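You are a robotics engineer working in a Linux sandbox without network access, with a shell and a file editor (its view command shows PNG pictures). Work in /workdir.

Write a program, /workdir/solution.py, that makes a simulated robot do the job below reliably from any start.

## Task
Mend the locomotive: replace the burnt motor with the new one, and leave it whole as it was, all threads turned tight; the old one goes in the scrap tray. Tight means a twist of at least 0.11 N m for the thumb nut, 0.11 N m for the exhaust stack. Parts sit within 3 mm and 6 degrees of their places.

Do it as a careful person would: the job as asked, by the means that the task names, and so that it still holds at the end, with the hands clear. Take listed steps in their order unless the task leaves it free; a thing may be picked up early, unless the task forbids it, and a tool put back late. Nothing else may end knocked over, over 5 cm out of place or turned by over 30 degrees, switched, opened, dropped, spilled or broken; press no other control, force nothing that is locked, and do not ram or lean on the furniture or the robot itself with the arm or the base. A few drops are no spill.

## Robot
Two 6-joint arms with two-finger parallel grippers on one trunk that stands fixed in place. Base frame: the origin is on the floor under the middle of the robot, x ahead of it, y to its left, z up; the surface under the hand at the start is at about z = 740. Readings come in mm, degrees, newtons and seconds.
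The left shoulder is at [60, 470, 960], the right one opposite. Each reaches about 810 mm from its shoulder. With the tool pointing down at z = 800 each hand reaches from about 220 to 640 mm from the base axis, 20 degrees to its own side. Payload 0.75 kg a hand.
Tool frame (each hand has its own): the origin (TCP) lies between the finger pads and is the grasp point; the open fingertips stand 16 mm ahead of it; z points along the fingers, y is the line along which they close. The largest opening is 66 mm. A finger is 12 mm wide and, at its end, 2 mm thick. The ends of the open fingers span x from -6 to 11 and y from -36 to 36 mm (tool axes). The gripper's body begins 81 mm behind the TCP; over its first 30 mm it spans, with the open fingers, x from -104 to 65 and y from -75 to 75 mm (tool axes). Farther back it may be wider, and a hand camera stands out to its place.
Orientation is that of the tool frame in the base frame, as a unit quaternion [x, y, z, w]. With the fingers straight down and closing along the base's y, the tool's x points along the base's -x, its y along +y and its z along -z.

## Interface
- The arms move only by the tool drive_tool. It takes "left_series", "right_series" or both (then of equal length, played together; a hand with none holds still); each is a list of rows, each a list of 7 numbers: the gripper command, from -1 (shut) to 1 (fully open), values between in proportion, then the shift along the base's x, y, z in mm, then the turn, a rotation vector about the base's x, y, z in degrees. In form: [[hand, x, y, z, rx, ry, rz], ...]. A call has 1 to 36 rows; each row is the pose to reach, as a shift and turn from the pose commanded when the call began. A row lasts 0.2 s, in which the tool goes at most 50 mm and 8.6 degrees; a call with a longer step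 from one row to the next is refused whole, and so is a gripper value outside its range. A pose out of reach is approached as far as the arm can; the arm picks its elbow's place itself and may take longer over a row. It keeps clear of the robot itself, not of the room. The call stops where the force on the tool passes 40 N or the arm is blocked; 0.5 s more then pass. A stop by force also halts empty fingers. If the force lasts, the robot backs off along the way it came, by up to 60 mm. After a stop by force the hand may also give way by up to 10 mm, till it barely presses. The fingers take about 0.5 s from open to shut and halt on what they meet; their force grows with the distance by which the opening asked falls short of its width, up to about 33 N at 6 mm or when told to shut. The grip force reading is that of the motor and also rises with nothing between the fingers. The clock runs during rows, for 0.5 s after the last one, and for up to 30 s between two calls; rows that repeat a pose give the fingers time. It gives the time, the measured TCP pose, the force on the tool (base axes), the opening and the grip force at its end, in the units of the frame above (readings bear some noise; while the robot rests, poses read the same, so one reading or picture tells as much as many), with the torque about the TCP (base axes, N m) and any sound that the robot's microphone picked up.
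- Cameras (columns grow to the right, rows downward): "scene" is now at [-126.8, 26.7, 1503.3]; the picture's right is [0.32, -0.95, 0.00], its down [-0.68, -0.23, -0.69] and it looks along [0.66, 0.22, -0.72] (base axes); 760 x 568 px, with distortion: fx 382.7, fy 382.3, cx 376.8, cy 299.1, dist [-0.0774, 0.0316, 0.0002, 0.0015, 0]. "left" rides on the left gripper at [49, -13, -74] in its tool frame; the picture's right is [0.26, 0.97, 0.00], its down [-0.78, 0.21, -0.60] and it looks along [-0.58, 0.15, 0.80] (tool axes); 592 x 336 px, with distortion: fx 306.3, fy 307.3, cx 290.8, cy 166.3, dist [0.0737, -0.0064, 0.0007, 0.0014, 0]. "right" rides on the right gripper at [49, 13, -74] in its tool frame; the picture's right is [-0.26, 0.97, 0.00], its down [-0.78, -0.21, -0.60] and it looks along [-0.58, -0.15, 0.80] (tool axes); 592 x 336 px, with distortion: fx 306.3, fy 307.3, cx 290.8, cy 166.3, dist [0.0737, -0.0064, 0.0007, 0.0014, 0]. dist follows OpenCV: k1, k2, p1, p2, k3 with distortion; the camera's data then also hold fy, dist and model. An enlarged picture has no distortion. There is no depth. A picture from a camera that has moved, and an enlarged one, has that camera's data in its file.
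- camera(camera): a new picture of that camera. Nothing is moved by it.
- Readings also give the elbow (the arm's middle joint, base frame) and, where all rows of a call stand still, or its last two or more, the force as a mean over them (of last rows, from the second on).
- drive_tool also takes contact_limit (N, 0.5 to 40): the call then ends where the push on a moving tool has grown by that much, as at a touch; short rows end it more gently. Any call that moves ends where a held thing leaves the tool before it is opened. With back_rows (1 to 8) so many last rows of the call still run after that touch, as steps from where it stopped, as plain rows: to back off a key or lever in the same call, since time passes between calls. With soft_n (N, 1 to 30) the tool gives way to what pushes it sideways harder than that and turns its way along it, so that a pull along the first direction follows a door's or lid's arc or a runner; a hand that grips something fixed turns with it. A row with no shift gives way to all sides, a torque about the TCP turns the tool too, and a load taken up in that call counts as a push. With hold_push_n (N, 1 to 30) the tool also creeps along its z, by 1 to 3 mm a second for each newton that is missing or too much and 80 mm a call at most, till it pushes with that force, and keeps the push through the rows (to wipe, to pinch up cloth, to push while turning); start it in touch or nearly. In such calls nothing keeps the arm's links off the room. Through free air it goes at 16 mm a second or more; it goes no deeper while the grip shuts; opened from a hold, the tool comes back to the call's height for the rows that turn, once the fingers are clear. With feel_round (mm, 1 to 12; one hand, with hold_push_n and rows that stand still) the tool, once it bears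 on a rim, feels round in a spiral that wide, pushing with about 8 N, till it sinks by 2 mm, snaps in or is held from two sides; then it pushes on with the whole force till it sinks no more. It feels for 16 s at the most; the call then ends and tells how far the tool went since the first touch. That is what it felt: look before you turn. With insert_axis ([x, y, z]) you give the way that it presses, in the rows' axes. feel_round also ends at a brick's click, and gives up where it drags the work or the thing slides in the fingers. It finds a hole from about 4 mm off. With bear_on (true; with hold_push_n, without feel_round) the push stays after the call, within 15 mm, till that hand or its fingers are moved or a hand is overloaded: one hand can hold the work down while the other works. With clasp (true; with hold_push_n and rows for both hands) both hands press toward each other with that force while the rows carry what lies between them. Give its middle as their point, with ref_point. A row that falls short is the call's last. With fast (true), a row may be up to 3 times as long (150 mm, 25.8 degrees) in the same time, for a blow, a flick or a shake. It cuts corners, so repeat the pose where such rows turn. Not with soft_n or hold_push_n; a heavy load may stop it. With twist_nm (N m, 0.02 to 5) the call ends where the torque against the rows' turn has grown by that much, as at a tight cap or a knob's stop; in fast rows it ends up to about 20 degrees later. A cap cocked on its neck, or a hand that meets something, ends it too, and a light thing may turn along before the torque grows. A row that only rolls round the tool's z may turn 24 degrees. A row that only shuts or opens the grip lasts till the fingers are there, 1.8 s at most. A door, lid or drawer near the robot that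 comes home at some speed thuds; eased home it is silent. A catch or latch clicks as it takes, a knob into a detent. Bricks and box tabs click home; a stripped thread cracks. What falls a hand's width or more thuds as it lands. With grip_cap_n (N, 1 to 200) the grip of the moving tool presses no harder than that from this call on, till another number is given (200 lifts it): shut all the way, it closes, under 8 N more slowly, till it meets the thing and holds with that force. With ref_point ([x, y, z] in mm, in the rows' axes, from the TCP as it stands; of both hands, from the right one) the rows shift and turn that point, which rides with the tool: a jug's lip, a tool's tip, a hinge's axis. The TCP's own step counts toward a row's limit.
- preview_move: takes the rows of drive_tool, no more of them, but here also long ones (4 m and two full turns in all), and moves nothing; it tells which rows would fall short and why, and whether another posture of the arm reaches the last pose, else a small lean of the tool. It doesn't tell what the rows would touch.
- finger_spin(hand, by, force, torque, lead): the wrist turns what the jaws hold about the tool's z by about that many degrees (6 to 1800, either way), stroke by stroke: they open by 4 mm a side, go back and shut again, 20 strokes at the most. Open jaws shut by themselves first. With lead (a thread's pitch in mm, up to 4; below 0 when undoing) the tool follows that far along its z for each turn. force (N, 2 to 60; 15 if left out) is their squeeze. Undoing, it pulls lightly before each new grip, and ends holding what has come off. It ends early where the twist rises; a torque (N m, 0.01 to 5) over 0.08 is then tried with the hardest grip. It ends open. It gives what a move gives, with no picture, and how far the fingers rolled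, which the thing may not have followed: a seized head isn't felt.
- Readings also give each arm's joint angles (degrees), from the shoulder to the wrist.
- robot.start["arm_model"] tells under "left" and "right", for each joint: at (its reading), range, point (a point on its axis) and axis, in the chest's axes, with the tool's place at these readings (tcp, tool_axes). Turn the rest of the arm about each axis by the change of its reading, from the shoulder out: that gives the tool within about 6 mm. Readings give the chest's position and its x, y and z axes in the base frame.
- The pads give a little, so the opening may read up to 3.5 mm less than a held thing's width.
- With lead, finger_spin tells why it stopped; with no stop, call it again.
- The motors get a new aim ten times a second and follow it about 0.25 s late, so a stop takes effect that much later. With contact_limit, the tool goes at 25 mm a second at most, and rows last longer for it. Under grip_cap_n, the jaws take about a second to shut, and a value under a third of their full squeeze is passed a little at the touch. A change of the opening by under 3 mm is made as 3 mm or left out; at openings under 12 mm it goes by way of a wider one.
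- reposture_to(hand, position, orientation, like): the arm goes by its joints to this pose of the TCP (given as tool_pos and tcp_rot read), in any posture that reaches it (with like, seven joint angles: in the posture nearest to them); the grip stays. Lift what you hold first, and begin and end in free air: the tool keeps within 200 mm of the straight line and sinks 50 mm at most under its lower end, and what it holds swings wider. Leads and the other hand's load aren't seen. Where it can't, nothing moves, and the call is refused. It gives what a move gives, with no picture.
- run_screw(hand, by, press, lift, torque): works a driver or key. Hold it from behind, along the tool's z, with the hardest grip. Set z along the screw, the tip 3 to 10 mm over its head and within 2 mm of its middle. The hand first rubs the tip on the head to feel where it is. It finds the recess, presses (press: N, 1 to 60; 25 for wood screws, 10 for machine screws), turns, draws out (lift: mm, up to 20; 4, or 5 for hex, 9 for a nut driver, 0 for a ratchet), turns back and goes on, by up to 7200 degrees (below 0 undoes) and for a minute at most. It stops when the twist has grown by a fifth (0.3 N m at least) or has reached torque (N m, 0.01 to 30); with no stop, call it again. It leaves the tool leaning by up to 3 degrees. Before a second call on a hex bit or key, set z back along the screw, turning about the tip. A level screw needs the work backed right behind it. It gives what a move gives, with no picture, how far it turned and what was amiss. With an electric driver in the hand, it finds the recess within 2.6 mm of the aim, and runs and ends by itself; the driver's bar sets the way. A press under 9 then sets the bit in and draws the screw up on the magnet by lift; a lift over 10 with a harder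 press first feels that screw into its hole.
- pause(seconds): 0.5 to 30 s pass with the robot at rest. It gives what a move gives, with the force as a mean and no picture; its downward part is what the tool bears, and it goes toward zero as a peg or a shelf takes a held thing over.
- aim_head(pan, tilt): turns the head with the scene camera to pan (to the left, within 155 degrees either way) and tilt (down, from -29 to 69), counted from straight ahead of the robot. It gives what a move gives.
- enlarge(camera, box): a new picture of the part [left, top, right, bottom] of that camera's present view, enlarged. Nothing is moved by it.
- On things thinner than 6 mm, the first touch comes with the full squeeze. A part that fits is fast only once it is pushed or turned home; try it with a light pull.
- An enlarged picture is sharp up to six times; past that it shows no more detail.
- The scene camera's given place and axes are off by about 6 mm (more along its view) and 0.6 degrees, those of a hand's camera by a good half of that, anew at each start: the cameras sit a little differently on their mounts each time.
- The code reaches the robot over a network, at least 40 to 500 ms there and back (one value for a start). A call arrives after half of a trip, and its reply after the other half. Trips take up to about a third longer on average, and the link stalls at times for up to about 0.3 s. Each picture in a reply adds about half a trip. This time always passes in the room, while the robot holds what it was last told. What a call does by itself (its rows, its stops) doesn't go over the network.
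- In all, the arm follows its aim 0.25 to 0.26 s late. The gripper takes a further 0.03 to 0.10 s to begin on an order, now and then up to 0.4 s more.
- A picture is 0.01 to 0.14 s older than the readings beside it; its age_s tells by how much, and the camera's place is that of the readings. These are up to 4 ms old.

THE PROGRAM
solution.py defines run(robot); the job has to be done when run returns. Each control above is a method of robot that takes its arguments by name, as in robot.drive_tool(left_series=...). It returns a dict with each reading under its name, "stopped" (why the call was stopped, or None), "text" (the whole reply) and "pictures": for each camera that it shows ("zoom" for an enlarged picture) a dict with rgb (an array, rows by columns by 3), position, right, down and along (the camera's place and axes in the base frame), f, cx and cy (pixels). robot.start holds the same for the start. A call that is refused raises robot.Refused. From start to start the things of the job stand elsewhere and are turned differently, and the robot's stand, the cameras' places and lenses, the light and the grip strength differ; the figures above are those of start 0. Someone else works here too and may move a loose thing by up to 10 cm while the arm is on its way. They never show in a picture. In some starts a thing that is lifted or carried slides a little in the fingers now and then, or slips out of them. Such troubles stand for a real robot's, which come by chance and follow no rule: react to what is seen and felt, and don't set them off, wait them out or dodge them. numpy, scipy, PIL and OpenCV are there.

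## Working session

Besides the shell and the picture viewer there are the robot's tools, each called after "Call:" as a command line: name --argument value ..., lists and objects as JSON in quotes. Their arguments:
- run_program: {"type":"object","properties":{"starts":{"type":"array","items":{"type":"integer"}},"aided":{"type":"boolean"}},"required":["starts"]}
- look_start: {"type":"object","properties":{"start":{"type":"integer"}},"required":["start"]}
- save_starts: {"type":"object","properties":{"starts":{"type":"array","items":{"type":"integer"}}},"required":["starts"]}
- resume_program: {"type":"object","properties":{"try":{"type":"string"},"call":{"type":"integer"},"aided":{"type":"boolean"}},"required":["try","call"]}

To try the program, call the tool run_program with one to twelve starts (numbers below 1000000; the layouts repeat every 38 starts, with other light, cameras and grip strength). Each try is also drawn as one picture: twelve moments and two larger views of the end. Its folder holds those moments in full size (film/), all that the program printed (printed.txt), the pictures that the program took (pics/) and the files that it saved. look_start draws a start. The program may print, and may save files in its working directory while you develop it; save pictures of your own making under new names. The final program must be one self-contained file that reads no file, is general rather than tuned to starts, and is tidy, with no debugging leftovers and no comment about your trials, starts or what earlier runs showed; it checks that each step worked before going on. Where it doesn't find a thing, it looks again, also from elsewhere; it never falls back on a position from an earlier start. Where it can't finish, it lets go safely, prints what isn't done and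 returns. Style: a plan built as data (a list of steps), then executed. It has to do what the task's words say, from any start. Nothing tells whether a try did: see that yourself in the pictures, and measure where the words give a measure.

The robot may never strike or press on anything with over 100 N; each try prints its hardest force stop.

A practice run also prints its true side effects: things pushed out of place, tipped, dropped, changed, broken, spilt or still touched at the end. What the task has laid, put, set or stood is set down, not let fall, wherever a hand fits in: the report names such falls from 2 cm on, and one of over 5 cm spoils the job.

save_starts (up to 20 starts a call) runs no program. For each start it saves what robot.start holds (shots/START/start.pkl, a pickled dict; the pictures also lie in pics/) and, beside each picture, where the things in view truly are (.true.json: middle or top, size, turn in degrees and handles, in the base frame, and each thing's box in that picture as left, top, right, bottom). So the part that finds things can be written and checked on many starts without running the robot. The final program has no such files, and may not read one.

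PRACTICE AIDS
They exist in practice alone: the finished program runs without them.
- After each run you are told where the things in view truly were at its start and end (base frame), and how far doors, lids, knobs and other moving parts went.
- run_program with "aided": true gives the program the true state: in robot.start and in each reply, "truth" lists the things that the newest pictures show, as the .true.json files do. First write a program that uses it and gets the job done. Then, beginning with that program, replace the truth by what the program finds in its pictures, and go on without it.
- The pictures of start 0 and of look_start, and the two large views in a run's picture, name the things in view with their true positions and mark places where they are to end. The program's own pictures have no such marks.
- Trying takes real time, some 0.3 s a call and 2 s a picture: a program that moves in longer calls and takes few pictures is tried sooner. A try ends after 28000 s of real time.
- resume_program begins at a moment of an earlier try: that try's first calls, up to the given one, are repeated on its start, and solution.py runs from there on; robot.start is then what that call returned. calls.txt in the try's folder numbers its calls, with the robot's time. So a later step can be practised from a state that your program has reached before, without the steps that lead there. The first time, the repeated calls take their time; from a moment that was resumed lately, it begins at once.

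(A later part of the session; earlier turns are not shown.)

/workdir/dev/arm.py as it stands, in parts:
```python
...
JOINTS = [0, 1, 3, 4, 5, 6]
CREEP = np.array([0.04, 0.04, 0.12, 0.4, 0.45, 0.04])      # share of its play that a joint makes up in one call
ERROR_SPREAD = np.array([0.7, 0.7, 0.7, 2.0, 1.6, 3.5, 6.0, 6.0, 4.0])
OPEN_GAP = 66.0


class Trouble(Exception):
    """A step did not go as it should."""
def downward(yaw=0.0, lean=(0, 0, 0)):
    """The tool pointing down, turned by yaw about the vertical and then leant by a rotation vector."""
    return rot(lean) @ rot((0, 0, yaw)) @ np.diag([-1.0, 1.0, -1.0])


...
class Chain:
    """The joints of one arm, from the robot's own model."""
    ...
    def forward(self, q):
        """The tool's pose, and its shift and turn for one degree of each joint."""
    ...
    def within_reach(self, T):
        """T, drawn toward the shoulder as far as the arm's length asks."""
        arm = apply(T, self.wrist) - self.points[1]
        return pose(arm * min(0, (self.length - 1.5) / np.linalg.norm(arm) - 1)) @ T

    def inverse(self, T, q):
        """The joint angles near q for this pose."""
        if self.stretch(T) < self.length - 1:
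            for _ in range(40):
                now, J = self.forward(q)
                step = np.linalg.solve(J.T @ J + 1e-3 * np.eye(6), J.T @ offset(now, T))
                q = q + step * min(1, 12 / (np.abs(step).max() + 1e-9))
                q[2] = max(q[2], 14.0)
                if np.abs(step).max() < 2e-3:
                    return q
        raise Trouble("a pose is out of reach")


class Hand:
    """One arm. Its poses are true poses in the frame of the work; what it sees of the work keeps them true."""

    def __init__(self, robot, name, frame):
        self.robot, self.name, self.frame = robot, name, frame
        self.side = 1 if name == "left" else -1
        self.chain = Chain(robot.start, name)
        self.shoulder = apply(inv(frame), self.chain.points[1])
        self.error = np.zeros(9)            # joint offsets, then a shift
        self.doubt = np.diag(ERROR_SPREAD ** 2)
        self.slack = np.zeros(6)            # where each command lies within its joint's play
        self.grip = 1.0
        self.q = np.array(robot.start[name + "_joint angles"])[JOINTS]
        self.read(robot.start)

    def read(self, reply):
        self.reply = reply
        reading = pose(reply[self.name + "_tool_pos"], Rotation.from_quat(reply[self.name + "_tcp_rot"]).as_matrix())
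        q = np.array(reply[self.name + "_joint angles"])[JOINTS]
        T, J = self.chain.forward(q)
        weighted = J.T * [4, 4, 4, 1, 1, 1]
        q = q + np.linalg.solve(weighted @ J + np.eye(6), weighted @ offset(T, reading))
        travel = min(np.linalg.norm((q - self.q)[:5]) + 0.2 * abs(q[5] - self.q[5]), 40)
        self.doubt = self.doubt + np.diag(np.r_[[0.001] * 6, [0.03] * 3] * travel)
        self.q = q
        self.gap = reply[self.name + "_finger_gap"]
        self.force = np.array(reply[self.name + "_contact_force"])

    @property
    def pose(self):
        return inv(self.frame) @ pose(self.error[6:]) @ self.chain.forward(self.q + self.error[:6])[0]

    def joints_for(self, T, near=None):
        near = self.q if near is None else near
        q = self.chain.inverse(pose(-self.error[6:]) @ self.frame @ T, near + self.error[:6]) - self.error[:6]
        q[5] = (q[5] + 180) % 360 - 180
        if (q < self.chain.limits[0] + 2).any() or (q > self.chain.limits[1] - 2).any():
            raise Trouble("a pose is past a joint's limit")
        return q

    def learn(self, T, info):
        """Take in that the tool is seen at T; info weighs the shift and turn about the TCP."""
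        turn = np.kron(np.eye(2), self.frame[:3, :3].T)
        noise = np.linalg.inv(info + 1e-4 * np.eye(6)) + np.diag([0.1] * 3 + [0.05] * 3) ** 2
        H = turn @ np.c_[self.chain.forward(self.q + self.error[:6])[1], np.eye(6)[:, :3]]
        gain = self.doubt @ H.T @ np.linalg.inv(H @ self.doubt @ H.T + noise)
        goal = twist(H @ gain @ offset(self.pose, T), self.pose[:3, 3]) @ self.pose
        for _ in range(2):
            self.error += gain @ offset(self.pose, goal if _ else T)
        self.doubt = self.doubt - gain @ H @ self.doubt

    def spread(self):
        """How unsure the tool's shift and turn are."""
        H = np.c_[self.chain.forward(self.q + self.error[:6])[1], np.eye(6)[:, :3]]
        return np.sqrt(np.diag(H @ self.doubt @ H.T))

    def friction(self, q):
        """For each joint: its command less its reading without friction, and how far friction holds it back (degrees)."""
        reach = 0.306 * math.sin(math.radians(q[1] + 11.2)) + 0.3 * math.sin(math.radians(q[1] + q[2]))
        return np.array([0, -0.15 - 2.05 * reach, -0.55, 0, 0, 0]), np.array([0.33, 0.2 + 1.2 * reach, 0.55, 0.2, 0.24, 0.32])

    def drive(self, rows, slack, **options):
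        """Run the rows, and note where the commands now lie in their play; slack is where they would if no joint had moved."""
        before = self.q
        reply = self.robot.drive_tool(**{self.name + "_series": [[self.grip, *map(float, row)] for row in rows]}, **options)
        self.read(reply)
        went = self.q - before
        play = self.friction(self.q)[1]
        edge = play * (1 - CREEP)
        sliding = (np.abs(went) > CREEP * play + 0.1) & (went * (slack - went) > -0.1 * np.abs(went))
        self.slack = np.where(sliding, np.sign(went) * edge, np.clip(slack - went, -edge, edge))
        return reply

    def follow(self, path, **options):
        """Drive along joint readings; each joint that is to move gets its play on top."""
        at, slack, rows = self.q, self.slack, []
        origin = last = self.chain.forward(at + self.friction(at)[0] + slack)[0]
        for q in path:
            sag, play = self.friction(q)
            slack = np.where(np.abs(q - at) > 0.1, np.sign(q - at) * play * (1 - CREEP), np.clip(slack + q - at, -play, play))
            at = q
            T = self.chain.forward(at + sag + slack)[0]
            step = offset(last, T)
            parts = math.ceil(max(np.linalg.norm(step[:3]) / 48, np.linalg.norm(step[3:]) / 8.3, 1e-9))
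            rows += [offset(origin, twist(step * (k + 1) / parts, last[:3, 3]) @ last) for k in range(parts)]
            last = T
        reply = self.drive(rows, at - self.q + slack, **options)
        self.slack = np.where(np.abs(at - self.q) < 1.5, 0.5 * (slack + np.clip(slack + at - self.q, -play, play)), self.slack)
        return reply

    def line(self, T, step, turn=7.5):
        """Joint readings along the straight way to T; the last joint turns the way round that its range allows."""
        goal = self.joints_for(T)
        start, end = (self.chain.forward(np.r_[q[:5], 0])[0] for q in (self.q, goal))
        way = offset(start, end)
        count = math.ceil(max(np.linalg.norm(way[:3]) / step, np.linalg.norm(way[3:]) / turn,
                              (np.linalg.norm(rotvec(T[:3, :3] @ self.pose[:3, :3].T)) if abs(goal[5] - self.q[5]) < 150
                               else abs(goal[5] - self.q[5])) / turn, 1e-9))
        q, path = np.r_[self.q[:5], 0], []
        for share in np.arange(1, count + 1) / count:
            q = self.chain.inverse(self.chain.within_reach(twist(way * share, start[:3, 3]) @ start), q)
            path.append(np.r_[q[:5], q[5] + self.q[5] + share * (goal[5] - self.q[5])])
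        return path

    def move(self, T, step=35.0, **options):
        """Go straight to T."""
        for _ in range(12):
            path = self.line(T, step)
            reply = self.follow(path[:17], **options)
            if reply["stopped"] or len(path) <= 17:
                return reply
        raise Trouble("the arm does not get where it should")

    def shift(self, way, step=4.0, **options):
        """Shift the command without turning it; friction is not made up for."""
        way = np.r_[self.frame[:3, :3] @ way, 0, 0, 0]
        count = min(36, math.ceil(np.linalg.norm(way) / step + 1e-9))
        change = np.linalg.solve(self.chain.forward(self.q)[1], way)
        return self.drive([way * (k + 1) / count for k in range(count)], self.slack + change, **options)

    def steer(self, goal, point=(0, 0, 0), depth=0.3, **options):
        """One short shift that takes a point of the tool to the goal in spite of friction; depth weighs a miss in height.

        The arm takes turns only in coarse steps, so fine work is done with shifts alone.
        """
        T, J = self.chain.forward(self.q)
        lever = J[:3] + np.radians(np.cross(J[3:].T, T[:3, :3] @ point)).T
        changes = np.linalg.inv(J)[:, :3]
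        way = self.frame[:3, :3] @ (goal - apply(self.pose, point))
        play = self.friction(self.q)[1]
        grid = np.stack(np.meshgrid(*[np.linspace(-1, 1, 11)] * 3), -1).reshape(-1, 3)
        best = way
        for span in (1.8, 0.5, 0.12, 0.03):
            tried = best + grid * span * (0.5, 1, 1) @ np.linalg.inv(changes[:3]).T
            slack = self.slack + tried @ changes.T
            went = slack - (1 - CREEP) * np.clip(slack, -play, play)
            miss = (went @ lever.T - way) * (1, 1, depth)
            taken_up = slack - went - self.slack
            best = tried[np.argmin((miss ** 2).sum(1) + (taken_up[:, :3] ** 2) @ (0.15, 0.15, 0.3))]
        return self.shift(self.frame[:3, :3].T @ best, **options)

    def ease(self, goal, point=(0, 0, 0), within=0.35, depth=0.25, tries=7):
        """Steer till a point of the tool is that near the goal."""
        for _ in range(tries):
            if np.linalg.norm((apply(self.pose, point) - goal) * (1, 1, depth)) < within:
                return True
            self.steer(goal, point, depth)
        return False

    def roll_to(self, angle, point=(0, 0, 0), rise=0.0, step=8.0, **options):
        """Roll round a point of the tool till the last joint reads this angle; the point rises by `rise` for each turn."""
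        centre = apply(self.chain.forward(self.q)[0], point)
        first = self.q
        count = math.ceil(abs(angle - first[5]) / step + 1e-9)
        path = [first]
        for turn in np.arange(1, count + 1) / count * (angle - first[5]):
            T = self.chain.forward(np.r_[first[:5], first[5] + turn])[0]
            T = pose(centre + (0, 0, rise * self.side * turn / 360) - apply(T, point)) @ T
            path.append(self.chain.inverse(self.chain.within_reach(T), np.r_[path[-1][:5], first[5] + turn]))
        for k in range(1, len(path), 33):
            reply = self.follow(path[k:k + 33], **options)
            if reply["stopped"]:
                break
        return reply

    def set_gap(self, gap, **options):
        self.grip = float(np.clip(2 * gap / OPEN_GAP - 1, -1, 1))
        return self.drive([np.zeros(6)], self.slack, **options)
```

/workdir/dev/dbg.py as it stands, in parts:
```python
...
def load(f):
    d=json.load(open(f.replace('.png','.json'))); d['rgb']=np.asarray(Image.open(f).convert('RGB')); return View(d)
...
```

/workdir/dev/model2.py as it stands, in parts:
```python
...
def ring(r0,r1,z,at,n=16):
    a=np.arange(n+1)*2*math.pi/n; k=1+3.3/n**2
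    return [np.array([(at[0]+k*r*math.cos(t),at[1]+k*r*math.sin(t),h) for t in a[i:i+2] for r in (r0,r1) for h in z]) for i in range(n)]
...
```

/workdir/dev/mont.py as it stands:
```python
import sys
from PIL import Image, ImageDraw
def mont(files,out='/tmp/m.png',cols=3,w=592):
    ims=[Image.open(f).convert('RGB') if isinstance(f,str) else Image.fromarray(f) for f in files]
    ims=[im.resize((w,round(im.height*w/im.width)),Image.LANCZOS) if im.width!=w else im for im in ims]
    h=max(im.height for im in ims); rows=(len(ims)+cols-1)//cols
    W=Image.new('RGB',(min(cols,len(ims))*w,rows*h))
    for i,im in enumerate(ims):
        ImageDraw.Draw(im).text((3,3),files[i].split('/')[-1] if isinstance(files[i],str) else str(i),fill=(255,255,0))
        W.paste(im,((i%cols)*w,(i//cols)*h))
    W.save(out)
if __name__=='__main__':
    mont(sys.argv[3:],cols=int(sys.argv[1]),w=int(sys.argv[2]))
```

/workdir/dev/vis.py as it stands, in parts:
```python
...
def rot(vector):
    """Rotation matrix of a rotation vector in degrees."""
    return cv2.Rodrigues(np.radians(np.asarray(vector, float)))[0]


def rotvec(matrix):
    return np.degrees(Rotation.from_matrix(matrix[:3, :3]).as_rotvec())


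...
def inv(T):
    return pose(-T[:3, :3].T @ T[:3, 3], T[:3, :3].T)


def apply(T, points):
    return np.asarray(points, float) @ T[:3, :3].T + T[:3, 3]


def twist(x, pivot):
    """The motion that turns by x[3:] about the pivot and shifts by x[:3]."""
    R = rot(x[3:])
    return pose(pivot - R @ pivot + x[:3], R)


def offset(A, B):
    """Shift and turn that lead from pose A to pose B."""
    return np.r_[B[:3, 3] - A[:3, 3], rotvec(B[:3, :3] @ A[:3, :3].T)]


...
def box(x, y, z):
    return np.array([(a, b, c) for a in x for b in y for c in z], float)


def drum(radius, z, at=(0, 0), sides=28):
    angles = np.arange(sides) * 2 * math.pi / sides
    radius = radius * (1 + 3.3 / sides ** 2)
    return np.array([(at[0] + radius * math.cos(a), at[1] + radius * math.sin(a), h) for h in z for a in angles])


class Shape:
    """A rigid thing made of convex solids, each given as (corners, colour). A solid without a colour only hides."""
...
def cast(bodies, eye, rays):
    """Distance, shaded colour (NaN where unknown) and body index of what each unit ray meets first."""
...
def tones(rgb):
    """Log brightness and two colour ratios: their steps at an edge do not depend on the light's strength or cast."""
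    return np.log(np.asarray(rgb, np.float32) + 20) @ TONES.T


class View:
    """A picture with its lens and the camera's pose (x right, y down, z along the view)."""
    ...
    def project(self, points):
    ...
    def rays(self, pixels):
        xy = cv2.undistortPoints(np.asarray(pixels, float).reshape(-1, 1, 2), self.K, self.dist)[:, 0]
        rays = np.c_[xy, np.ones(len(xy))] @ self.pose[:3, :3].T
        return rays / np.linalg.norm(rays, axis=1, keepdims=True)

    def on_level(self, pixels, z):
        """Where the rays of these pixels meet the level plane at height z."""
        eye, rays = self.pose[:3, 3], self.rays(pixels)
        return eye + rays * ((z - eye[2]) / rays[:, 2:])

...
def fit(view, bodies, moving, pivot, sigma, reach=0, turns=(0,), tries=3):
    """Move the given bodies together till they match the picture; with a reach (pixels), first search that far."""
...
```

```bash
cd /workdir; cat > dev/parts.py <<'E'
from vis import *
from dataclasses import dataclass


# ---------------------------------------------------------------- the things
# Work frame: the origin lies on the floor under the middle of the chassis, y points to the cab's end, z up.
# A loose part has its own frame, with the origin in the middle of its foot.

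TABLE_TOP, BOARD_TOP, DECK_TOP = 740.0, 752.0, 794.0
BOARD_X, BOARD_Y = (-190.0, 120.0), (-380.0, 380.0)
GREY, WOOD, BEECH, SLEEPER = (135, 132, 130), (170, 130, 90), (175, 135, 85), (70, 52, 45)
BRASS, DULL_BRASS, STEEL, LEAD = (215, 170, 60), (130, 95, 26), (160, 155, 150), (150, 150, 165)
BLACK, SLATE, RED, GREEN, WHITE = (45, 43, 45), (85, 84, 90), (160, 50, 45), (55, 105, 60), (200, 192, 188)


def around(half, middle=0.0):
    return middle - half, middle + half


def board_solids():
    solids = [(box(around(1000), around(1000), (700, TABLE_TOP)), WOOD), (box(BOARD_X, BOARD_Y, (TABLE_TOP, BOARD_TOP)), GREY),
              (box(around(20.1, 25), around(20.1, 190.4), (BOARD_TOP, 770)), BEECH), (drum(4.7, (769, 770.05), (25, 190.4), 12), SLEEPER)]
    solids += [(box(around(35.9), around(5.1, 29.1 * k), (BOARD_TOP, 755.2)), SLEEPER) for k in range(-4, 5)]
    for s in (-1, 1):
        solids += [(box(around(2, 17.5 * s), around(125.3), (755.2, 760)), BRASS),
                   (box(around(39.6), around(1.4, 109.5 * s), (BOARD_TOP, 771)), BEECH)]
        solids += [(box(around(8, 37.9 * t), around(8.9, 72.8 * s), (BOARD_TOP, 779.2)), BEECH) for t in (-1, 1)]
    return solids


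def chassis_solids():
    solids = [(box(around(42.25), around(104.2), (792, DECK_TOP)), SLATE), (box(around(38.9), around(104.2), (782.3, 792)), BLACK),
              (box(around(27), around(104.2), (766, 782.3)), BLACK),
              (np.vstack([box(around(36.7), around(22.6, 72.2), [DECK_TOP]), box(around(34.3), around(20.2, 72.2), [803.3])]), WOOD),
              (drum(5.4, (793, 794.05), (0, -14), 14), (15, 15, 15)),
              (drum(2.8, (DECK_TOP, 852.7), (0, -86.1), 12), DULL_BRASS), (drum(2, (852.7, 866.5), (0, -86.1), 10), STEEL)]
    for s in (-1, 1):
        solids += [(box(around(41.7), (104.2 * s, 107.4 * s), (766.8, DECK_TOP)), RED),
                   (box(around(11.8), (107.4 * s, 114.2 * s), (781.5, 790.7)), BLACK),
                   (box(around(38.8), around(6.3, 35.5 * s), (778.9, 788)), BRASS),
                   (box(around(8), around(1.4, 68 * s - 28.3), (DECK_TOP, 798.3)), BLACK),
                   (drum(4, (DECK_TOP, 824), (0, 32 * s - 14), 12), DULL_BRASS), (drum(2, (824, 844), (0, 32 * s - 14), 10), STEEL)]
        solids += [(box(around(1.4, 22 * s), around(8, y), (DECK_TOP, 798.3)), BLACK) for y in (22.1, -82.3)]
    inner, outer = (drum(radius, (DECK_TOP, 800.3), (0, -14), 16).reshape(2, 16, 3) for radius in (12.3, 15.45))
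    return solids + [(np.vstack([ring[:, [k - 1, k]].reshape(-1, 3) for ring in (inner, outer)]), (225, 218, 205)) for k in range(16)]


def cab_solids():
    arch = [(41.3 * t, 104.2 - 8.1 * t * t) for t in np.linspace(-1, 1, 11)] + [(-41.3, 94.1), (41.3, 94.1)]
    solids = [(box(around(39.2), around(25.05), (0, 95)), GREEN), (np.array([(x, y, z) for y in around(27.15) for x, z in arch]), WHITE),
              (box(around(27.9), (-35.9, -25.05), (62.2, 65.1)), GREEN), (box(around(39.6), around(10.1), (29.5, 42.7)), (200, 110, 70)),
              (box(around(39.5), around(18.3), (57.6, 87.3)), BRASS), (box(around(39.7), around(16.45), (59.45, 85.45)), BLACK)]
    for s in (-1, 1):
        solids += [(box(around(12.3, 18.1 * s), around(25.35), (69.5, 89.4)), BRASS),
                   (box(around(10.45, 18.1 * s), around(25.55), (71.35, 87.55)), BLACK)]
    return solids


def bonnet_solids():
    solids = [(box(around(26.1), around(72.1), (0, 62)), GREEN), (box(around(20.1), (-72.9, -72.1), (7.8, 54.4)), (110, 80, 35)),
              (drum(3.2, (61, 62.05), (0, -58), 12), (15, 20, 15))]
    return solids + [(box(around(27.1), around(1.25, y), (19.6, 26.6)), BRASS) for y in (28.3, -15.9, -60.1)]


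def motor_solids(can, cap):
    return [(drum(12.05, (15, 40.3)), can), (drum(12.05, (40.3, 45)), cap), (drum(3.8, (0, 15), sides=12), DULL_BRASS)]


def finger_solids(s):
    tip = [(9.4, -0.1, 16.2), (9.4, 1.6, 16.2), (-0.5, -0.1, 15.7), (-0.5, 1.6, 15.7),
           (15.2, 4.55, -30), (18.6, 21.9, -30), (-16.8, 4.4, -30), (-16.8, 21.9, -30)]
    root = [(15.2, 4, -30.1), (19, 23, -30.1), (-17, 4, -30.1), (-17, 23, -30.1), (-32, 7.5, -70), (-32, 45, -70), (26, 5, -70), (26, 45, -70)]
    knuckle = drum(12, (4, 46), (15, -46), 12)[:, [0, 2, 1]]
    return [(np.array(corners) * (1, s, 1), colour) for corners, colour in ((tip, (35, 32, 30)), (root, None), (knuckle, None))]


BOARD, CHASSIS = Shape(board_solids()), Shape(chassis_solids())
FINGERS = {s: Shape(finger_solids(s)) for s in (-1, 1)}
BACKDROP = Shape([(box(around(900), around(900), (400, 410)), (400, 400, 400))])
ROUND = tuple(range(0, 360, 30))


@dataclass
class Part:
    shape: Shape
    colour: tuple               # a colour that tells it from the board ...
    mark: tuple                 # ... and the middle of what has it
    likeness: tuple = (0,)      # turns about its upright axis that leave it alike
    place: tuple = None         # its foot on the chassis
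    hold: float = 0.0           # the height at which the pads take it ...
    spins: tuple = (0,)         # ... with the tool turned by one of these
    width: float = 0.0          # between the pads
    entry: float = 0.0          # how far over its place it meets its guides ...
    key: tuple = (0, 0, 0)      # ... with this point
    lift: float = 0.0           # how far over its place it is clear of the rest
    thread: float = 0.0         # degrees for which its thread surely holds

    @property
    def bounds(self):
        return np.array([self.shape.corners.min(0), self.shape.corners.max(0)])


def nut(y):
    shape = Shape([(drum(10, (4, 12)), (200, 155, 45)), (drum(5.5, (0, 4), sides=14), DULL_BRASS), (drum(2.3, (11, 12.05), sides=12), (70, 45, 12))])
    return Part(shape, (190, 145, 40), (0, 0, 9), ROUND, (0, y, 834), 8.2, (0,), 20, 12, lift=32, thread=2060)


def motor(can, cap, colour, mark):
    return Part(Shape(motor_solids(can, cap)), colour, mark, ROUND, (0, -14, 779), 33, (0,), 24, 15, lift=45)


PARTS = {
    "cab": Part(Shape(cab_solids()), GREEN, (0, 0, 45), (0,), (0, 72.3, DECK_TOP), 82, (0, 180), 52, 10, lift=78),
    "stack": Part(Shape([(drum(7.9, (0, 30)), (30, 30, 30)), (drum(9.55, (30, 33)), BRASS), (drum(6.8, (32, 33.1)), BLACK)]),
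                  (45, 42, 38), (0, 0, 17), ROUND, (0, -86.1, 856), 11, (0,), 16, 12, lift=32, thread=1650),
    "bonnet": Part(Shape(bonnet_solids()), GREEN, (0, 0, 40), (0,), (0, -28.1, DECK_TOP), 42, (90, -90), 52, 14, (0, -58, 60), 90),
    "rear nut": nut(18),
    "front nut": nut(-46),
    "ballast": Part(Shape([(box(around(14.9), around(42), (0, 10)), LEAD)] + [(drum(3.1, (9, 10.05), (0, y), 12), BLACK) for y in (-32, 32)]),
                    (120, 120, 138), (0, 0, 8), (0, 180), (0, -14, 824), 8, (90,), 30, 22, lift=42),
    "burnt motor": motor((75, 50, 32), (75, 70, 72), (65, 50, 42), (0, 0, 32)),
    "new motor": motor((165, 160, 158), (200, 70, 60), (190, 62, 55), (0, 0, 43)),
    "tray": Part(Shape([(np.vstack([drum(6, (0, 22), (x, y), 8) for x in (-39, 39) for y in (-49, 49)]), (150, 50, 45))]),
                 (150, 50, 45), (0, 0, 14), (0, 180)),
}
TRAY_FLOOR = 4.0

# Boxes (low corner, high corner) that the gripper keeps out of: the board and what is fixed on it, and what may stand round it.
FIXED_BOXES = np.array([[(-1000, -1000, 700), (1000, 1000, BOARD_TOP)], [(5, 170, 740), (45, 211, 770)],
                        [(-46, -126, 740), (46, 126, DECK_TOP)], [(-37, 49, 740), (37, 95, 804)],
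                        [(-4, 14, 740), (4, 22, 846)], [(-4, -50, 740), (4, -42, 846)], [(-3, -89, 740), (3, -83, 868)],
                        [(185, -1000, 740), (1000, 1000, 1010)], [(-1000, 490, 740), (1000, 1000, 880)],
                        [(-1000, -1000, 740), (1000, -490, 880)], [(-1000, -1000, 740), (-230, 1000, 835)]], float)
E
python3 - <<'E'
s=open('/workdir/dev/arm.py').read()
s=s.replace('''ERROR_SPREAD = np.array([0.7, 0.7, 0.7, 2.0, 1.6, 3.5, 6.0, 6.0, 4.0])
OPEN_GAP = 66.0
''','''ERROR_SPREAD = np.array([0.7, 0.7, 0.7, 2.0, 1.6, 3.5, 8.0, 8.0, 4.0])
OPEN_GAP = 66.0
PAD = np.array([3.5, 0.0, 10.0])                            # the point of the tool between the middles of the pads
''')
open('/workdir/dev/arm.py','w').write(s)
E
python3 - <<'E'
import sys; sys.path.insert(0,'/workdir/dev')
from dbg import *
import json
d=json.load(open('/workdir/shots/0/pics/000_left.json')); print(d)
for k in (0,1,2,3,4,5):
    st=pickle.load(open(f'/workdir/shots/{k}/start.pkl','rb'))
    for n in ('left','right'):
        T=pose(st[n+'_tool_pos'],Rotation.from_quat(st[n+'_tcp_rot']).as_matrix()); v=View(st['pictures'][n]); M=inv(T)@v.pose
        print(k,n,M[:3,3],rotvec(M),v.f,end=' | ')
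    print(st['pictures']['scene']['position'],st['head pan, tilt'],st['pictures']['scene']['f'])
E
```

```text
{'position': [237.3, 197.3, 1188.6], 'right': [-0.2539, 0.9671, 0.017], 'down': [0.7831, 0.1953, 0.5904], 'along': [0.5676, 0.1632, -0.8069], 'f': 306.3, 'cx': 290.8, 'cy': 166.3, 'fy': 307.3, 'dist': [0.0737, -0.0064, 0.0007, 0.0014, 0], 'model': 'radial', 'age_s': 0.037}
0 left [ 48.76 -12.76 -73.71] [-31.19 -23.97  72.44] 306.3 | 0 right [ 48.26  12.7  -74.3 ] [-25.77 -33.29 100.76] 306.3 | [-126.8   26.7 1503.3] [18.5, 46.1] 382.7
1 left [ 48.71 -13.51 -73.75] [-31.15 -24.11  72.47] 306.3 | 1 right [ 49.04  12.65 -74.35] [-25.55 -33.45 100.83] 306.3 | [-121.8   -7.9 1505.1] [-5.3, 44.8] 341.8
2 left [ 47.95 -13.31 -73.71] [-31.16 -23.93  72.39] 306.3 | 2 right [ 48.92  12.41 -74.22] [-25.68 -33.33 100.81] 306.3 | [-117.6  -11.  1513.8] [-7.0, 39.2] 433.1
3 left [ 48.18 -13.21 -73.85] [-31.16 -24.    72.53] 306.3 | 3 right [ 49.09  12.95 -74.26] [-25.71 -33.41 100.87] 306.3 | [-125.2  -21.1 1503.2] [-14.4, 46.2] 427.6
4 left [ 48.31 -12.7  -73.99] [-31.16 -23.99  72.36] 306.3 | 4 right [ 48.49  12.55 -74.2 ] [-25.62 -33.4  100.8 ] 306.3 | [-117.7   -9.9 1513.2] [-6.3, 39.6] 413.8
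5 left [ 48.96 -13.2  -74.3 ] [-31.15 -23.9   72.32] 306.3 | 5 right [ 48.71  13.6  -74.09] [-25.63 -33.28 100.81] 306.3 | [-118.3  -10.4 1512.2] [-6.6, 40.2] 345.4
```

```bash
cd /workdir; python3 - <<'E'
s=open('dev/arm.py').read()
head=s[:s.index("class Hand:")]
body='''class Hand:
    """One arm. Its poses are true poses in the work frame; what its camera sees of the work keeps them true."""

    def __init__(self, robot, name):
        self.robot, self.name = robot, name
        self.side = 1 if name == "left" else -1
        self.chain = Chain(robot.start, name)
        self.frame = np.eye(4)              # the work frame in the base frame
        axes = np.array([[0.2555, 0.9668, 0.0005], [-0.7757, 0.205, -0.5968], [-0.577, 0.1524, 0.8024]])
        axes *= np.outer((self.side, 1, 1), (1, self.side, 1))
        self.stated_mount = self.mount = pose((49, -13 * self.side, -74.2), Rotation.from_matrix(axes.T).as_matrix())
        self.error = np.zeros(9)            # joint offsets, then a shift
        self.doubt = np.diag(ERROR_SPREAD ** 2)
        self.slack = np.zeros(6)            # where each command lies within its joint's play
        self.grip = 1.0
        self.q = np.array(robot.start[name + "_joint angles"])[JOINTS]
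        self.read(robot.start)

    def read(self, reply):
        reading = pose(reply[self.name + "_tool_pos"], Rotation.from_quat(reply[self.name + "_tcp_rot"]).as_matrix())
        q = np.array(reply[self.name + "_joint angles"])[JOINTS]
        T, J = self.chain.forward(q)
        weighted = J.T * [4, 4, 4, 1, 1, 1]
        q = q + np.linalg.solve(weighted @ J + np.eye(6), weighted @ offset(T, reading))
        travel = min(np.linalg.norm((q - self.q)[:5]) + 0.2 * abs(q[5] - self.q[5]), 40)
        self.doubt = self.doubt + np.diag(np.r_[[0.001] * 6, [0.03] * 3] * travel)
        self.q = q
        self.gap = reply[self.name + "_finger_gap"]

    def view(self, box=None):
        """A picture of the hand's camera, or of a part of its view."""
        if box is None:
            view = View(self.robot.camera(camera=self.name)["pictures"][self.name])
        else:
            view = View(self.robot.enlarge(camera=self.name, box=box)["pictures"]["zoom"])
        self.q = self.chain.inverse(view.pose @ inv(self.stated_mount), self.q)
        view.pose = self.pose @ self.mount
        return view

    def pose_at(self, q):
        return inv(self.frame) @ pose(self.error[6:]) @ self.chain.forward(q + self.error[:6])[0]

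    @property
    def pose(self):
        return self.pose_at(self.q)

    def stretch(self, T):
        return self.chain.stretch(pose(-self.error[6:]) @ self.frame @ T)

    def joints_for(self, T):
        """The joint readings for a pose, drawn in to the arm's reach."""
        T = self.chain.within_reach(pose(-self.error[6:]) @ self.frame @ T)
        q = self.chain.inverse(T, self.q + self.error[:6]) - self.error[:6]
        q[5] = (q[5] + 180) % 360 - 180
        if (q < self.chain.limits[0] + 2).any() or (q > self.chain.limits[1] - 2).any():
            raise Trouble("a pose is past a joint's limit")
        return q

    def sensitivity(self):
        """How the tool's shift and turn depend on the errors."""
        return np.kron(np.eye(2), self.frame[:3, :3].T) @ np.c_[self.chain.forward(self.q + self.error[:6])[1], np.eye(6)[:, :3]]

    def spread(self):
        """How unsure the tool's shift and turn are."""
        H = self.sensitivity()
        return np.sqrt(np.diag(H @ self.doubt @ H.T))

    def learn(self, T, info):
        """Take in that the tool is seen at T; info weighs the shift and turn about the TCP."""
        noise = np.linalg.inv(info + 1e-4 * np.eye(6)) + np.diag([0.1] * 3 + [0.05] * 3) ** 2
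        H = self.sensitivity()
        gain = self.doubt @ H.T @ np.linalg.inv(H @ self.doubt @ H.T + noise)
        goal = twist(H @ gain @ offset(self.pose, T), self.pose[:3, 3]) @ self.pose
        for aim in (T, goal):
            self.error += gain @ offset(self.pose, aim)
        self.doubt = self.doubt - gain @ H @ self.doubt

    def friction(self, q):
        """For each joint: its command less its reading without friction, and how far friction holds it back (degrees)."""
        reach = 0.306 * math.sin(math.radians(q[1] + 11.2)) + 0.3 * math.sin(math.radians(q[1] + q[2]))
        return np.array([0, -0.15 - 2.05 * reach, -0.55, 0, 0, 0]), np.array([0.33, 0.2 + 1.2 * reach, 0.55, 0.2, 0.24, 0.32])

    def drive(self, rows, slack, **options):
        """Run the rows, and note where the commands now lie in their play; slack is where they would if no joint had moved."""
        before = self.q
        reply = self.robot.drive_tool(**{self.name + "_series": [[self.grip, *map(float, row)] for row in rows]}, **options)
        self.read(reply)
        went = self.q - before
        sag, play = self.friction(self.q)
        edge = play * (1 - CREEP)
        sliding = (np.abs(went) > CREEP * play + 0.1) & (went * (slack - went) > -0.1 * np.abs(went))
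        self.slack = np.where(sliding, np.sign(went) * edge, np.clip(slack - went, -edge, edge))
        why = reply["stopped"] or ""
        if "now the measured" in why:
            self.slack = np.clip(-sag, -edge, edge)
        if any(mishap in why for mishap in MISHAPS):
            raise Trouble(why)
        return reply

    def follow(self, path, **options):
        """Drive along joint readings; each joint that is to move gets its play on top. Returns how many of them one call took."""
        at, slack, rows, count = self.q, self.slack, [], 0
        origin = last = self.chain.forward(at + self.friction(at)[0] + slack)[0]
        for q in path:
            sag, play = self.friction(q)
            lead = np.where(np.abs(q - at) > 0.1, np.sign(q - at) * play * (1 - CREEP), np.clip(slack + q - at, -play, play))
            T = self.chain.forward(q + sag + lead)[0]
            step = offset(last, T)
            parts = math.ceil(max(np.linalg.norm(step[:3]) / 49, np.linalg.norm(step[3:]) / 8.55, 1e-9))
            if len(rows) + parts > 36:
                break
            rows += [offset(origin, twist(step * (k + 1) / parts, last[:3, 3]) @ last) for k in range(parts)]
            at, slack, last, count = q, lead, T, count + 1
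        self.stopped = self.drive(rows, at - self.q + slack, **options)["stopped"]
        if not self.stopped:
            self.slack = np.where(np.abs(at - self.q) < 1.5, 0.5 * (slack + np.clip(slack + at - self.q, -play, play)), self.slack)
        return count

    def line(self, T, step=35.0, turn=7.0):
        """Joint readings along the straight way to T; the last joint turns the way round that its range allows."""
        goal = self.joints_for(T)
        start, end = (self.chain.forward(np.r_[q[:5], 0])[0] for q in (self.q, goal))
        way, roll = offset(start, end), goal[5] - self.q[5]
        swing = np.linalg.norm(way[3:] + (0, 0, self.side * roll))
        count = math.ceil(max(np.linalg.norm(way[:3]) / step, swing / turn, abs(roll) / 12, 1e-9))
        q, path = np.r_[self.q[:5], 0], []
        for share in np.arange(1, count + 1) / count:
            q = self.chain.inverse(self.chain.within_reach(twist(way * share, start[:3, 3]) @ start), q)
            path.append(np.r_[q[:5], q[5] + self.q[5] + share * roll])
        return path

    def move(self, T, step=35.0):
        """Go straight to T, by at most `step` in each row."""
        path = self.line(T, step)
        while path:
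            path = path[self.follow(path):]

    def shift(self, way, step=4.0):
        """Shift the command (base axes) without turning it; friction is not made up for."""
        way = np.r_[way, 0, 0, 0]
        count = min(36, math.ceil(np.linalg.norm(way) / step + 1e-9))
        change = np.linalg.solve(self.chain.forward(self.q)[1], way)
        self.drive([way * (k + 1) / count for k in range(count)], self.slack + change)

    def steer(self, goal, point, depth=0.4):
        """One short shift that takes a point of the tool to the goal in spite of friction; depth weighs a miss in height.

        The arm takes turns only in coarse steps, so fine work is done with shifts alone.
        """
        T, J = self.chain.forward(self.q)
        lever = J[:3] + np.radians(np.cross(J[3:].T, T[:3, :3] @ point)).T
        changes = np.linalg.inv(J)[:, :3]
        way = self.frame[:3, :3] @ (goal - apply(self.pose, point))
        play = self.friction(self.q)[1]
        grid = np.stack(np.meshgrid(*[np.linspace(-1, 1, 11)] * 3), -1).reshape(-1, 3)
        best = way
        for span in (1.8, 0.5, 0.12, 0.03):
            tried = best + grid * span * (0.5, 1, 1) @ np.linalg.inv(changes[:3]).T
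            slack = self.slack + tried @ changes.T
            went = slack - (1 - CREEP) * np.clip(slack, -play, play)
            miss = (went @ lever.T - way) * (1, 1, depth)
            taken_up = slack - went - self.slack
            best = tried[np.argmin((miss ** 2).sum(1) + (taken_up[:, :3] ** 2) @ (0.15, 0.15, 0.3))]
        self.shift(best)

    def ease(self, goal, point, within=0.4, depth=0.25, tries=7):
        """Steer till a point of the tool is that near the goal."""
        for _ in range(tries):
            if np.linalg.norm((apply(self.pose, point) - goal) * (1, 1, depth)) < within:
                return
            self.steer(goal, point, depth)

    def plumb(self, goal, point, step=5.0):
        """Take a point of the tool straight up or down to the goal."""
        height = apply(self.pose, point)[2] - goal[2]
        for rest in np.linspace(height, 0, math.ceil(abs(height) / step) + 1)[1:]:
            self.steer(goal + (0, 0, rest), point, 0.6)

    def press(self, force, seconds=2.0, **options):
        """Sink till the tool bears down with this force."""
        return self.drive([np.zeros(6)] * round(seconds / 0.2), self.slack, hold_push_n=force, insert_axis=[0, 0, -1], **options)

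    def roll_to(self, angle, step=8.4, **options):
        """Roll round the middle of the pads till the last joint reads this angle."""
        centre = apply(self.chain.forward(self.q)[0], PAD)
        path = [self.q]
        for roll in np.linspace(self.q[5], angle, math.ceil(abs(angle - self.q[5]) / step + 1e-9) + 1)[1:]:
            T = self.chain.forward(np.r_[self.q[:5], roll])[0]
            path.append(self.chain.inverse(self.chain.within_reach(pose(centre - apply(T, PAD)) @ T), np.r_[path[-1][:5], roll]))
        path, self.stopped = path[1:], None
        while path and not self.stopped:
            path = path[self.follow(path, **options):]

    def set_gap(self, gap):
        self.grip = float(np.clip(2 * gap / OPEN_GAP - 1, -1, 1))
        self.drive([np.zeros(6)], self.slack)
'''
head=head.replace("OPEN_GAP = 66.0\n","OPEN_GAP = 66.0\nMISHAPS = (\"force on the tool\", \"left the tool\", \"blocked\")\n")
head=head.replace("if self.stretch(T) < self.length - 1:","if self.stretch(T) < self.length - 0.2:")
open('dev/arm_old.py','w').write(s)
open('dev/arm.py','w').write(head+body)
E
cat > dev/world.py <<'E'
from arm import *
from parts import *


# ---------------------------------------------------------------- what is where

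PLANAR = np.array([1, 1, 0.02, 0.01, 0.01, 1])
SEEN = 0.45                 # a thing is seen when this share of its outline is


def match(view, things, names, pivot, sigma, **options):
    """Fit the named things, as one rigid group, to the picture."""
    return fit(view, list(things.values()), [k for k, name in enumerate(things) if name in names], pivot, sigma, **options)


def frame_round(view, point, radius):
    """A box of the picture that holds a ball round the point."""
    size = np.array([view.width, view.height])
    half = size * np.clip(radius * view.f / np.linalg.norm(point - view.pose[:3, 3]) / view.width, 1 / 12, 0.5)
    middle = np.clip(view.project(point), half, size - half)
    return [round(v) for v in (*(middle - half), *(middle + half))]


def peaks(view, colour, radius, background, allowed, count=4):
    """The middles of the patches that look most like this colour would on grey; their radius is in pixels."""
    wanted = tones(colour) - tones(GREY)
    miss = np.linalg.norm((view.tones - background - wanted) * (0.5, 1, 1), axis=2) / np.linalg.norm(wanted * (0.5, 1, 1))
    likeness = cv2.GaussianBlur((np.exp(-2 * miss ** 2) * allowed).astype(np.float32), (0, 0), radius / 2)
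    tops = np.argwhere((likeness == cv2.dilate(likeness, np.ones((2 * int(radius) + 1,) * 2))) & (likeness > 0.15))
    return tops[np.argsort(-likeness[tuple(tops.T)])][:count, ::-1]


def resting_poses(part):
    """How a part can rest with its mark over the origin of a level surface."""
    turns = [rot((0, 0, yaw)) for yaw in range(0, part.likeness[1] if len(part.likeness) > 1 else 360, 30)]
    if part.likeness == ROUND and part.bounds[1, 2] > 2 * part.width / 1.5:
        turns += [rot((0, 0, yaw)) @ rot((0, 90, 0)) for yaw in ROUND]
    return [pose((*-(R @ part.mark)[:2], -(part.shape.corners @ R[2]).min()), R) for R in turns]


class World:
    """Where the things are, in the work frame, and the ways to see it."""

    def __init__(self, robot, hands):
        self.robot, self.hands = robot, hands
        self.at = {name: pose(part.place) for name, part in PARTS.items() if name not in ("new motor", "tray")}
        self.fitted = set(self.at)      # the parts that sit in their places on the chassis
        self.held = None                # (hand, name, the part's pose in the tool frame)
        self.scene = None               # the scene camera's whole view

    def things(self, hand=None, tool=None):
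        things = {"board": (BOARD, np.eye(4)), "chassis": (CHASSIS, np.eye(4))}
        things.update({name: (PARTS[name].shape, T) for name, T in self.at.items()})
        if hand:
            tool = hand.pose if tool is None else tool
            things.update({s: (shape, tool @ pose((0, s * hand.gap / 2, 0))) for s, shape in FINGERS.items()})
            if self.held:
                things[self.held[1]] = (PARTS[self.held[1]].shape, tool @ self.held[2])
        return things

    @property
    def loco(self):
        return {"chassis", *self.fitted}

    # ---- with the scene camera

    def close_up(self, point, radius):
        box = frame_round(self.scene, np.asarray(point, float), radius)
        view = View(self.robot.enlarge(camera="scene", box=box)["pictures"]["zoom"])
        view.pose = self.scene.pose
        return view

    def find_loco(self):
        """Find the locomotive, and lay the work frame on it."""
        for pan, tilt in ((0, 52), (25, 48), (-25, 48)):
            self.robot.aim_head(pan=pan, tilt=tilt)
            self.scene = View(self.robot.camera(camera="scene")["pictures"]["scene"])
            pixels = np.stack(np.meshgrid(np.arange(self.scene.width), np.arange(self.scene.height)), -1)
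            below = self.scene.on_level(pixels, 830).reshape(*pixels.shape[:2], 3)
            in_reach = (np.abs(below[..., :2] - (430, 0)) < (230, 400)).all(-1)
            radius = 40 * self.scene.f / 900
            for x, y in peaks(self.scene, GREEN, radius, np.median(self.scene.tones, axis=(0, 1)), in_reach):
                view = self.close_up(below[y, x], 330)
                for yaw in sorted(ROUND, key=lambda yaw: min(yaw, 360 - yaw)):
                    frame = pose((*below[y, x, :2], 0), rot((0, 0, yaw)))
                    view.pose = inv(frame) @ self.scene.pose
                    found = match(view, self.things(), self.loco | {"board"}, (0, 0, 800), (40, 40, 1, 0.5, 0.5, 12),
                                  reach=70, turns=(-12, -6, 0, 6, 12))
                    if found.score > SEEN - 0.1:
                        frame = frame @ twist(found.x * (1, 1, 0, 0, 0, 1), np.zeros(3))
                        self.scene.pose = inv(frame) @ self.scene.pose
                        for hand in self.hands:
                            hand.frame = frame
                        return self.align_scene(self.close_up((0, 0, 780), 330), (6, 6, 6, 0.6, 0.6, 0.6))
        raise Trouble("the locomotive is not to be seen")

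    def align_scene(self, view, sigma):
        """Correct the scene camera's pose by the board and the locomotive."""
        found = match(view, self.things(), self.loco | {"board"}, (0, 0, 780), sigma, reach=20)
        if found.score < SEEN - 0.1:
            raise Trouble("the board is not where it was")
        self.scene.pose = view.pose = inv(found.motion) @ view.pose

    def confirm(self, view, name, T, spread=6.0):
        """Whether a part is seen to rest near T; if so, its pose is noted."""
        part = PARTS[name]
        things = {**self.things(), name: (part.shape, T)}
        middle = apply(T, part.mark)
        turns = (0,) if part.likeness == ROUND and T[2, 2] > 0.9 else (-2 * spread, 0, 2 * spread)
        reach = 2 * spread * view.f / np.linalg.norm(middle - view.pose[:3, 3])
        found = match(view, things, {name}, middle, spread * PLANAR, reach=reach, turns=turns)
        return (found.score if found.count > 15 else 0.0), found.motion @ T

    def search(self, view, name):
        """The best match for a loose part anywhere in a picture: its score and pose."""
        part, things = PARTS[name], self.things()
        small = np.stack(np.meshgrid(np.arange(2, view.width, 4), np.arange(2, view.height, 4)), -1)
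        _, colours, owner = cast(list(things.values()), view.pose[:3, 3], view.rays(small))
        bare = ((owner == 0) & (np.abs(colours - GREY).max(1) < 1)).reshape(small.shape[:2])
        if bare.sum() < 200:
            return 0.0, None
        background = np.median(view.tones[2::4, 2::4][bare], axis=0)
        allowed = cv2.resize(bare.astype(np.uint8), (view.width, view.height), interpolation=cv2.INTER_NEAREST)
        radius = 0.4 * np.ptp(part.bounds, axis=0).min() * view.f * -view.pose[2, 2] / (view.pose[2, 3] - BOARD_TOP)
        matches = [(0.0, None)]
        for pixel in peaks(view, part.colour, radius, background, allowed):
            for T in resting_poses(part):
                T = pose((*view.on_level(pixel, BOARD_TOP + apply(T, part.mark)[2])[0, :2], BOARD_TOP)) @ T
                matches.append(self.confirm(view, name, T, 8.0))
        return max(matches, key=lambda m: m[0])
E
cat > dev/t_find.py <<'E'
import sys,time; sys.path.insert(0,'/workdir/dev')
from world import *
np.set_printoptions(precision=2,suppress=True,linewidth=200)
import pickle
def run(robot):
    O=open('out.txt','w')
    H=[Hand(robot,n) for n in ('left','right')]
    for h in H: h.move(pose((330,500*h.side,1060),downward()))
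    w=World(robot,H); t=time.time(); w.find_loco()
    tr={t['name']:t for t in robot.camera(camera='scene')['truth'] if 'centre' in t}; C=np.array(tr['locomotive chassis']['centre'])*(1,1,0)
    print(C,H[0].frame[:3,3]-C,rotvec(H[0].frame),round(time.time()-t,1),file=O)
    V=[w.close_up((-30,y,760),220) for y in (-230,230)]
    for n,k in (('tray','scrap tray'),('new motor','new motor')):
        for v in V:
            t=time.time(); s,T=w.search(v,n)
            print(n,round(s,2),None if T is None else (apply(T,(0,0,22.5 if 'motor' in n else 11))-(tr[k]['centre']-C),rotvec(T)),round(time.time()-t,1),file=O)
            if s>.5: w.at[n]=T
E
echo "import sys; sys.path.insert(0,'/workdir/dev')
from t_find import run" > solution.py
```

```text
(no output)
```

Call:
run_program --starts '[3,4,7]' --aided true

```text
start 3: the program crashed; ended at 10 s after 7 calls; force stops 0; side effects: none; picture: runs/027_start3/film.png
truly, at the start (base frame, mm): new motor middle [556.0, 172.0, 774.0], turned 137.0 degrees; engine bonnet middle [485.0, -73.0, 825.0], turned -90.0 degrees; locomotive cab middle [485.0, 23.0, 846.0], turned -90.0 degrees; exhaust stack middle [485.0, -131.0, 872.0], turned -90.0 degrees; scrap tray top [535.0, -335.0, 756.0], turned 90.0 degrees; locomotive chassis middle [485.0, -45.0, 814.0], turned -90.0 degrees; scrap tray middle [535.0, -335.0, 763.0], turned -90.0 degrees; locomotive project board middle [450.0, -45.0, 760.0], turned -90.0 degrees
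truly, at the end (base frame, mm): new motor middle [556.0, 172.0, 774.0], turned 137.0 degrees; engine bonnet middle [485.0, -73.0, 825.0], turned -90.0 degrees; locomotive cab middle [485.0, 23.0, 846.0], turned -90.0 degrees; exhaust stack middle [485.0, -131.0, 872.0], turned -90.0 degrees; scrap tray top [535.0, -335.0, 756.0], turned 90.0 degrees; duster middle [580.0, 513.0, 757.0], its own corners [[600.0, 525.0, 741.0], [648.0, 583.0, 741.0], [575.0, 565.0, 743.0], [554.0, 410.0, 742.0]], 33% lying open; scrap tray middle [535.0, -335.0, 763.0], turned -90.0 degrees
Traceback (most recent call last):
  File "/workdir/dev/t_find.py", line 10, in run
    tr={t['name']:t for t in robot.camera(camera='scene')['truth'] if 'centre' in t}; C=np.array(tr['locomotive chassis']['centre'])*(1,1,0)
                                                                                                 ~~^^^^^^^^^^^^^^^^^^^^^^
KeyError: 'locomotive chassis'

start 4: the program crashed; ended at 10 s after 7 calls; force stops 0; side effects: none; picture: runs/027_start4/film.png
truly, at the start (base frame, mm): new motor middle [519.0, 159.0, 764.0], turned -90.0 degrees; engine bonnet middle [435.0, -73.0, 825.0], turned -90.0 degrees; locomotive cab middle [435.0, 23.0, 846.0], turned -90.0 degrees; exhaust stack middle [435.0, -131.0, 872.0], turned -90.0 degrees; scrap tray top [485.0, -335.0, 756.0], turned 90.0 degrees; locomotive chassis middle [435.0, -45.0, 814.0], turned -90.0 degrees; locomotive project board middle [400.0, -45.0, 760.0], turned -90.0 degrees; scrap tray middle [485.0, -335.0, 763.0], turned -90.0 degrees
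truly, at the end (base frame, mm): new motor middle [519.0, 159.0, 764.0], turned -90.0 degrees; engine bonnet middle [435.0, -73.0, 825.0], turned -90.0 degrees; locomotive cab middle [435.0, 23.0, 846.0], turned -90.0 degrees; exhaust stack middle [435.0, -131.0, 872.0], turned -90.0 degrees; scrap tray top [485.0, -335.0, 756.0], turned 90.0 degrees; duster middle [530.0, 513.0, 757.0], its own corners [[550.0, 525.0, 741.0], [598.0, 583.0, 741.0], [525.0, 565.0, 743.0], [504.0, 410.0, 742.0]], 33% lying open; scrap tray middle [485.0, -335.0, 763.0], turned -90.0 degrees; green t-shirt middle [601.0, -647.0, 776.0], its own corners (two of the hem, then the upper outer ends) [[681.0, -650.0, 743.0], [606.0, -669.0, 741.0], [583.0, -547.0, 741.0], [661.0, -718.0, 743.0]], the middle of its top edge [508.0, -593.0, 742.0], 17% lying open
Traceback (most recent call last):
  File "/workdir/dev/t_find.py", line 10, in run
    tr={t['name']:t for t in robot.camera(camera='scene')['truth'] if 'centre' in t}; C=np.array(tr['locomotive chassis']['centre'])*(1,1,0)
                                                                                                 ~~^^^^^^^^^^^^^^^^^^^^^^
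KeyError: 'locomotive chassis'

start 7: the program crashed; ended at 9 s after 7 calls; force stops 0; side effects: none; picture: runs/027_start7/film.png
truly, at the start (base frame, mm): new motor middle [508.0, 166.0, 774.0], turned -156.0 degrees; engine bonnet middle [435.0, -123.0, 825.0], turned -90.0 degrees; locomotive cab middle [435.0, -27.0, 846.0], turned -90.0 degrees; exhaust stack middle [435.0, -181.0, 872.0], turned -90.0 degrees; scrap tray top [485.0, -385.0, 756.0], turned 90.0 degrees; locomotive chassis middle [435.0, -95.0, 814.0], turned -90.0 degrees; locomotive project board middle [400.0, -95.0, 760.0], turned -90.0 degrees; scrap tray middle [485.0, -385.0, 763.0], turned -90.0 degrees; locomotive leaflet middle [691.0, -114.0, 873.0], turned -85.0 degrees
truly, at the end (base frame, mm): new motor middle [508.0, 166.0, 774.0], turned -156.0 degrees; engine bonnet middle [435.0, -123.0, 825.0], turned -90.0 degrees; locomotive cab middle [435.0, -27.0, 846.0], turned -90.0 degrees; exhaust stack middle [435.0, -181.0, 872.0], turned -90.0 degrees; scrap tray top [485.0, -385.0, 756.0], turned 90.0 degrees; scrap tray middle [485.0, -385.0, 763.0], turned -90.0 degrees; duster middle [530.0, 463.0, 757.0], its own corners [[550.0, 475.0, 741.0], [598.0, 533.0, 741.0], [525.0, 515.0, 743.0], [504.0, 360.0, 742.0]], 33% lying open; green t-shirt middle [601.0, -697.0, 776.0], its own corners (two of the hem, then the upper outer ends) [[681.0, -700.0, 743.0], [606.0, -719.0, 741.0], [583.0, -597.0, 741.0], [661.0, -768.0, 743.0]], the middle of its top edge [508.0, -643.0, 742.0], 17% lying open
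Traceback (most recent call last):
  File "/workdir/dev/t_find.py", line 10, in run
    tr={t['name']:t for t in robot.camera(camera='scene')['truth'] if 'centre' in t}; C=np.array(tr['locomotive chassis']['centre'])*(1,1,0)
                                                                                                 ~~^^^^^^^^^^^^^^^^^^^^^^
KeyError: 'locomotive chassis'
```

```bash
cd /workdir; tail -n 9 runs/027_*/out.txt; python3 dev/mont.py 4 480 runs/027_start4/pics/00[4-9]*.png runs/027_start4/pics/01*.png
```

```text
==> runs/027_start3/out.txt <==

==> runs/027_start4/out.txt <==

==> runs/027_start7/out.txt <==Traceback (most recent call last):
  File "/workdir/dev/mont.py", line 13, in <module>
    mont(sys.argv[3:],cols=int(sys.argv[1]),w=int(sys.argv[2]))
    ~~~~^^^^^^^^^^^^^^^^^^^^^^^^^^^^^^^^^^^^^^^^^^^^^^^^^^^^^^^
  File "/workdir/dev/mont.py", line 4, in mont
    ims=[Image.open(f).convert('RGB') if isinstance(f,str) else Image.fromarray(f) for f in files]
         ~~~~~~~~~~^^^
    fp = builtins.open(filename, "rb")
FileNotFoundError: [Errno 2] No such file or directory: 'runs/027_start4/pics/01*.png'
```

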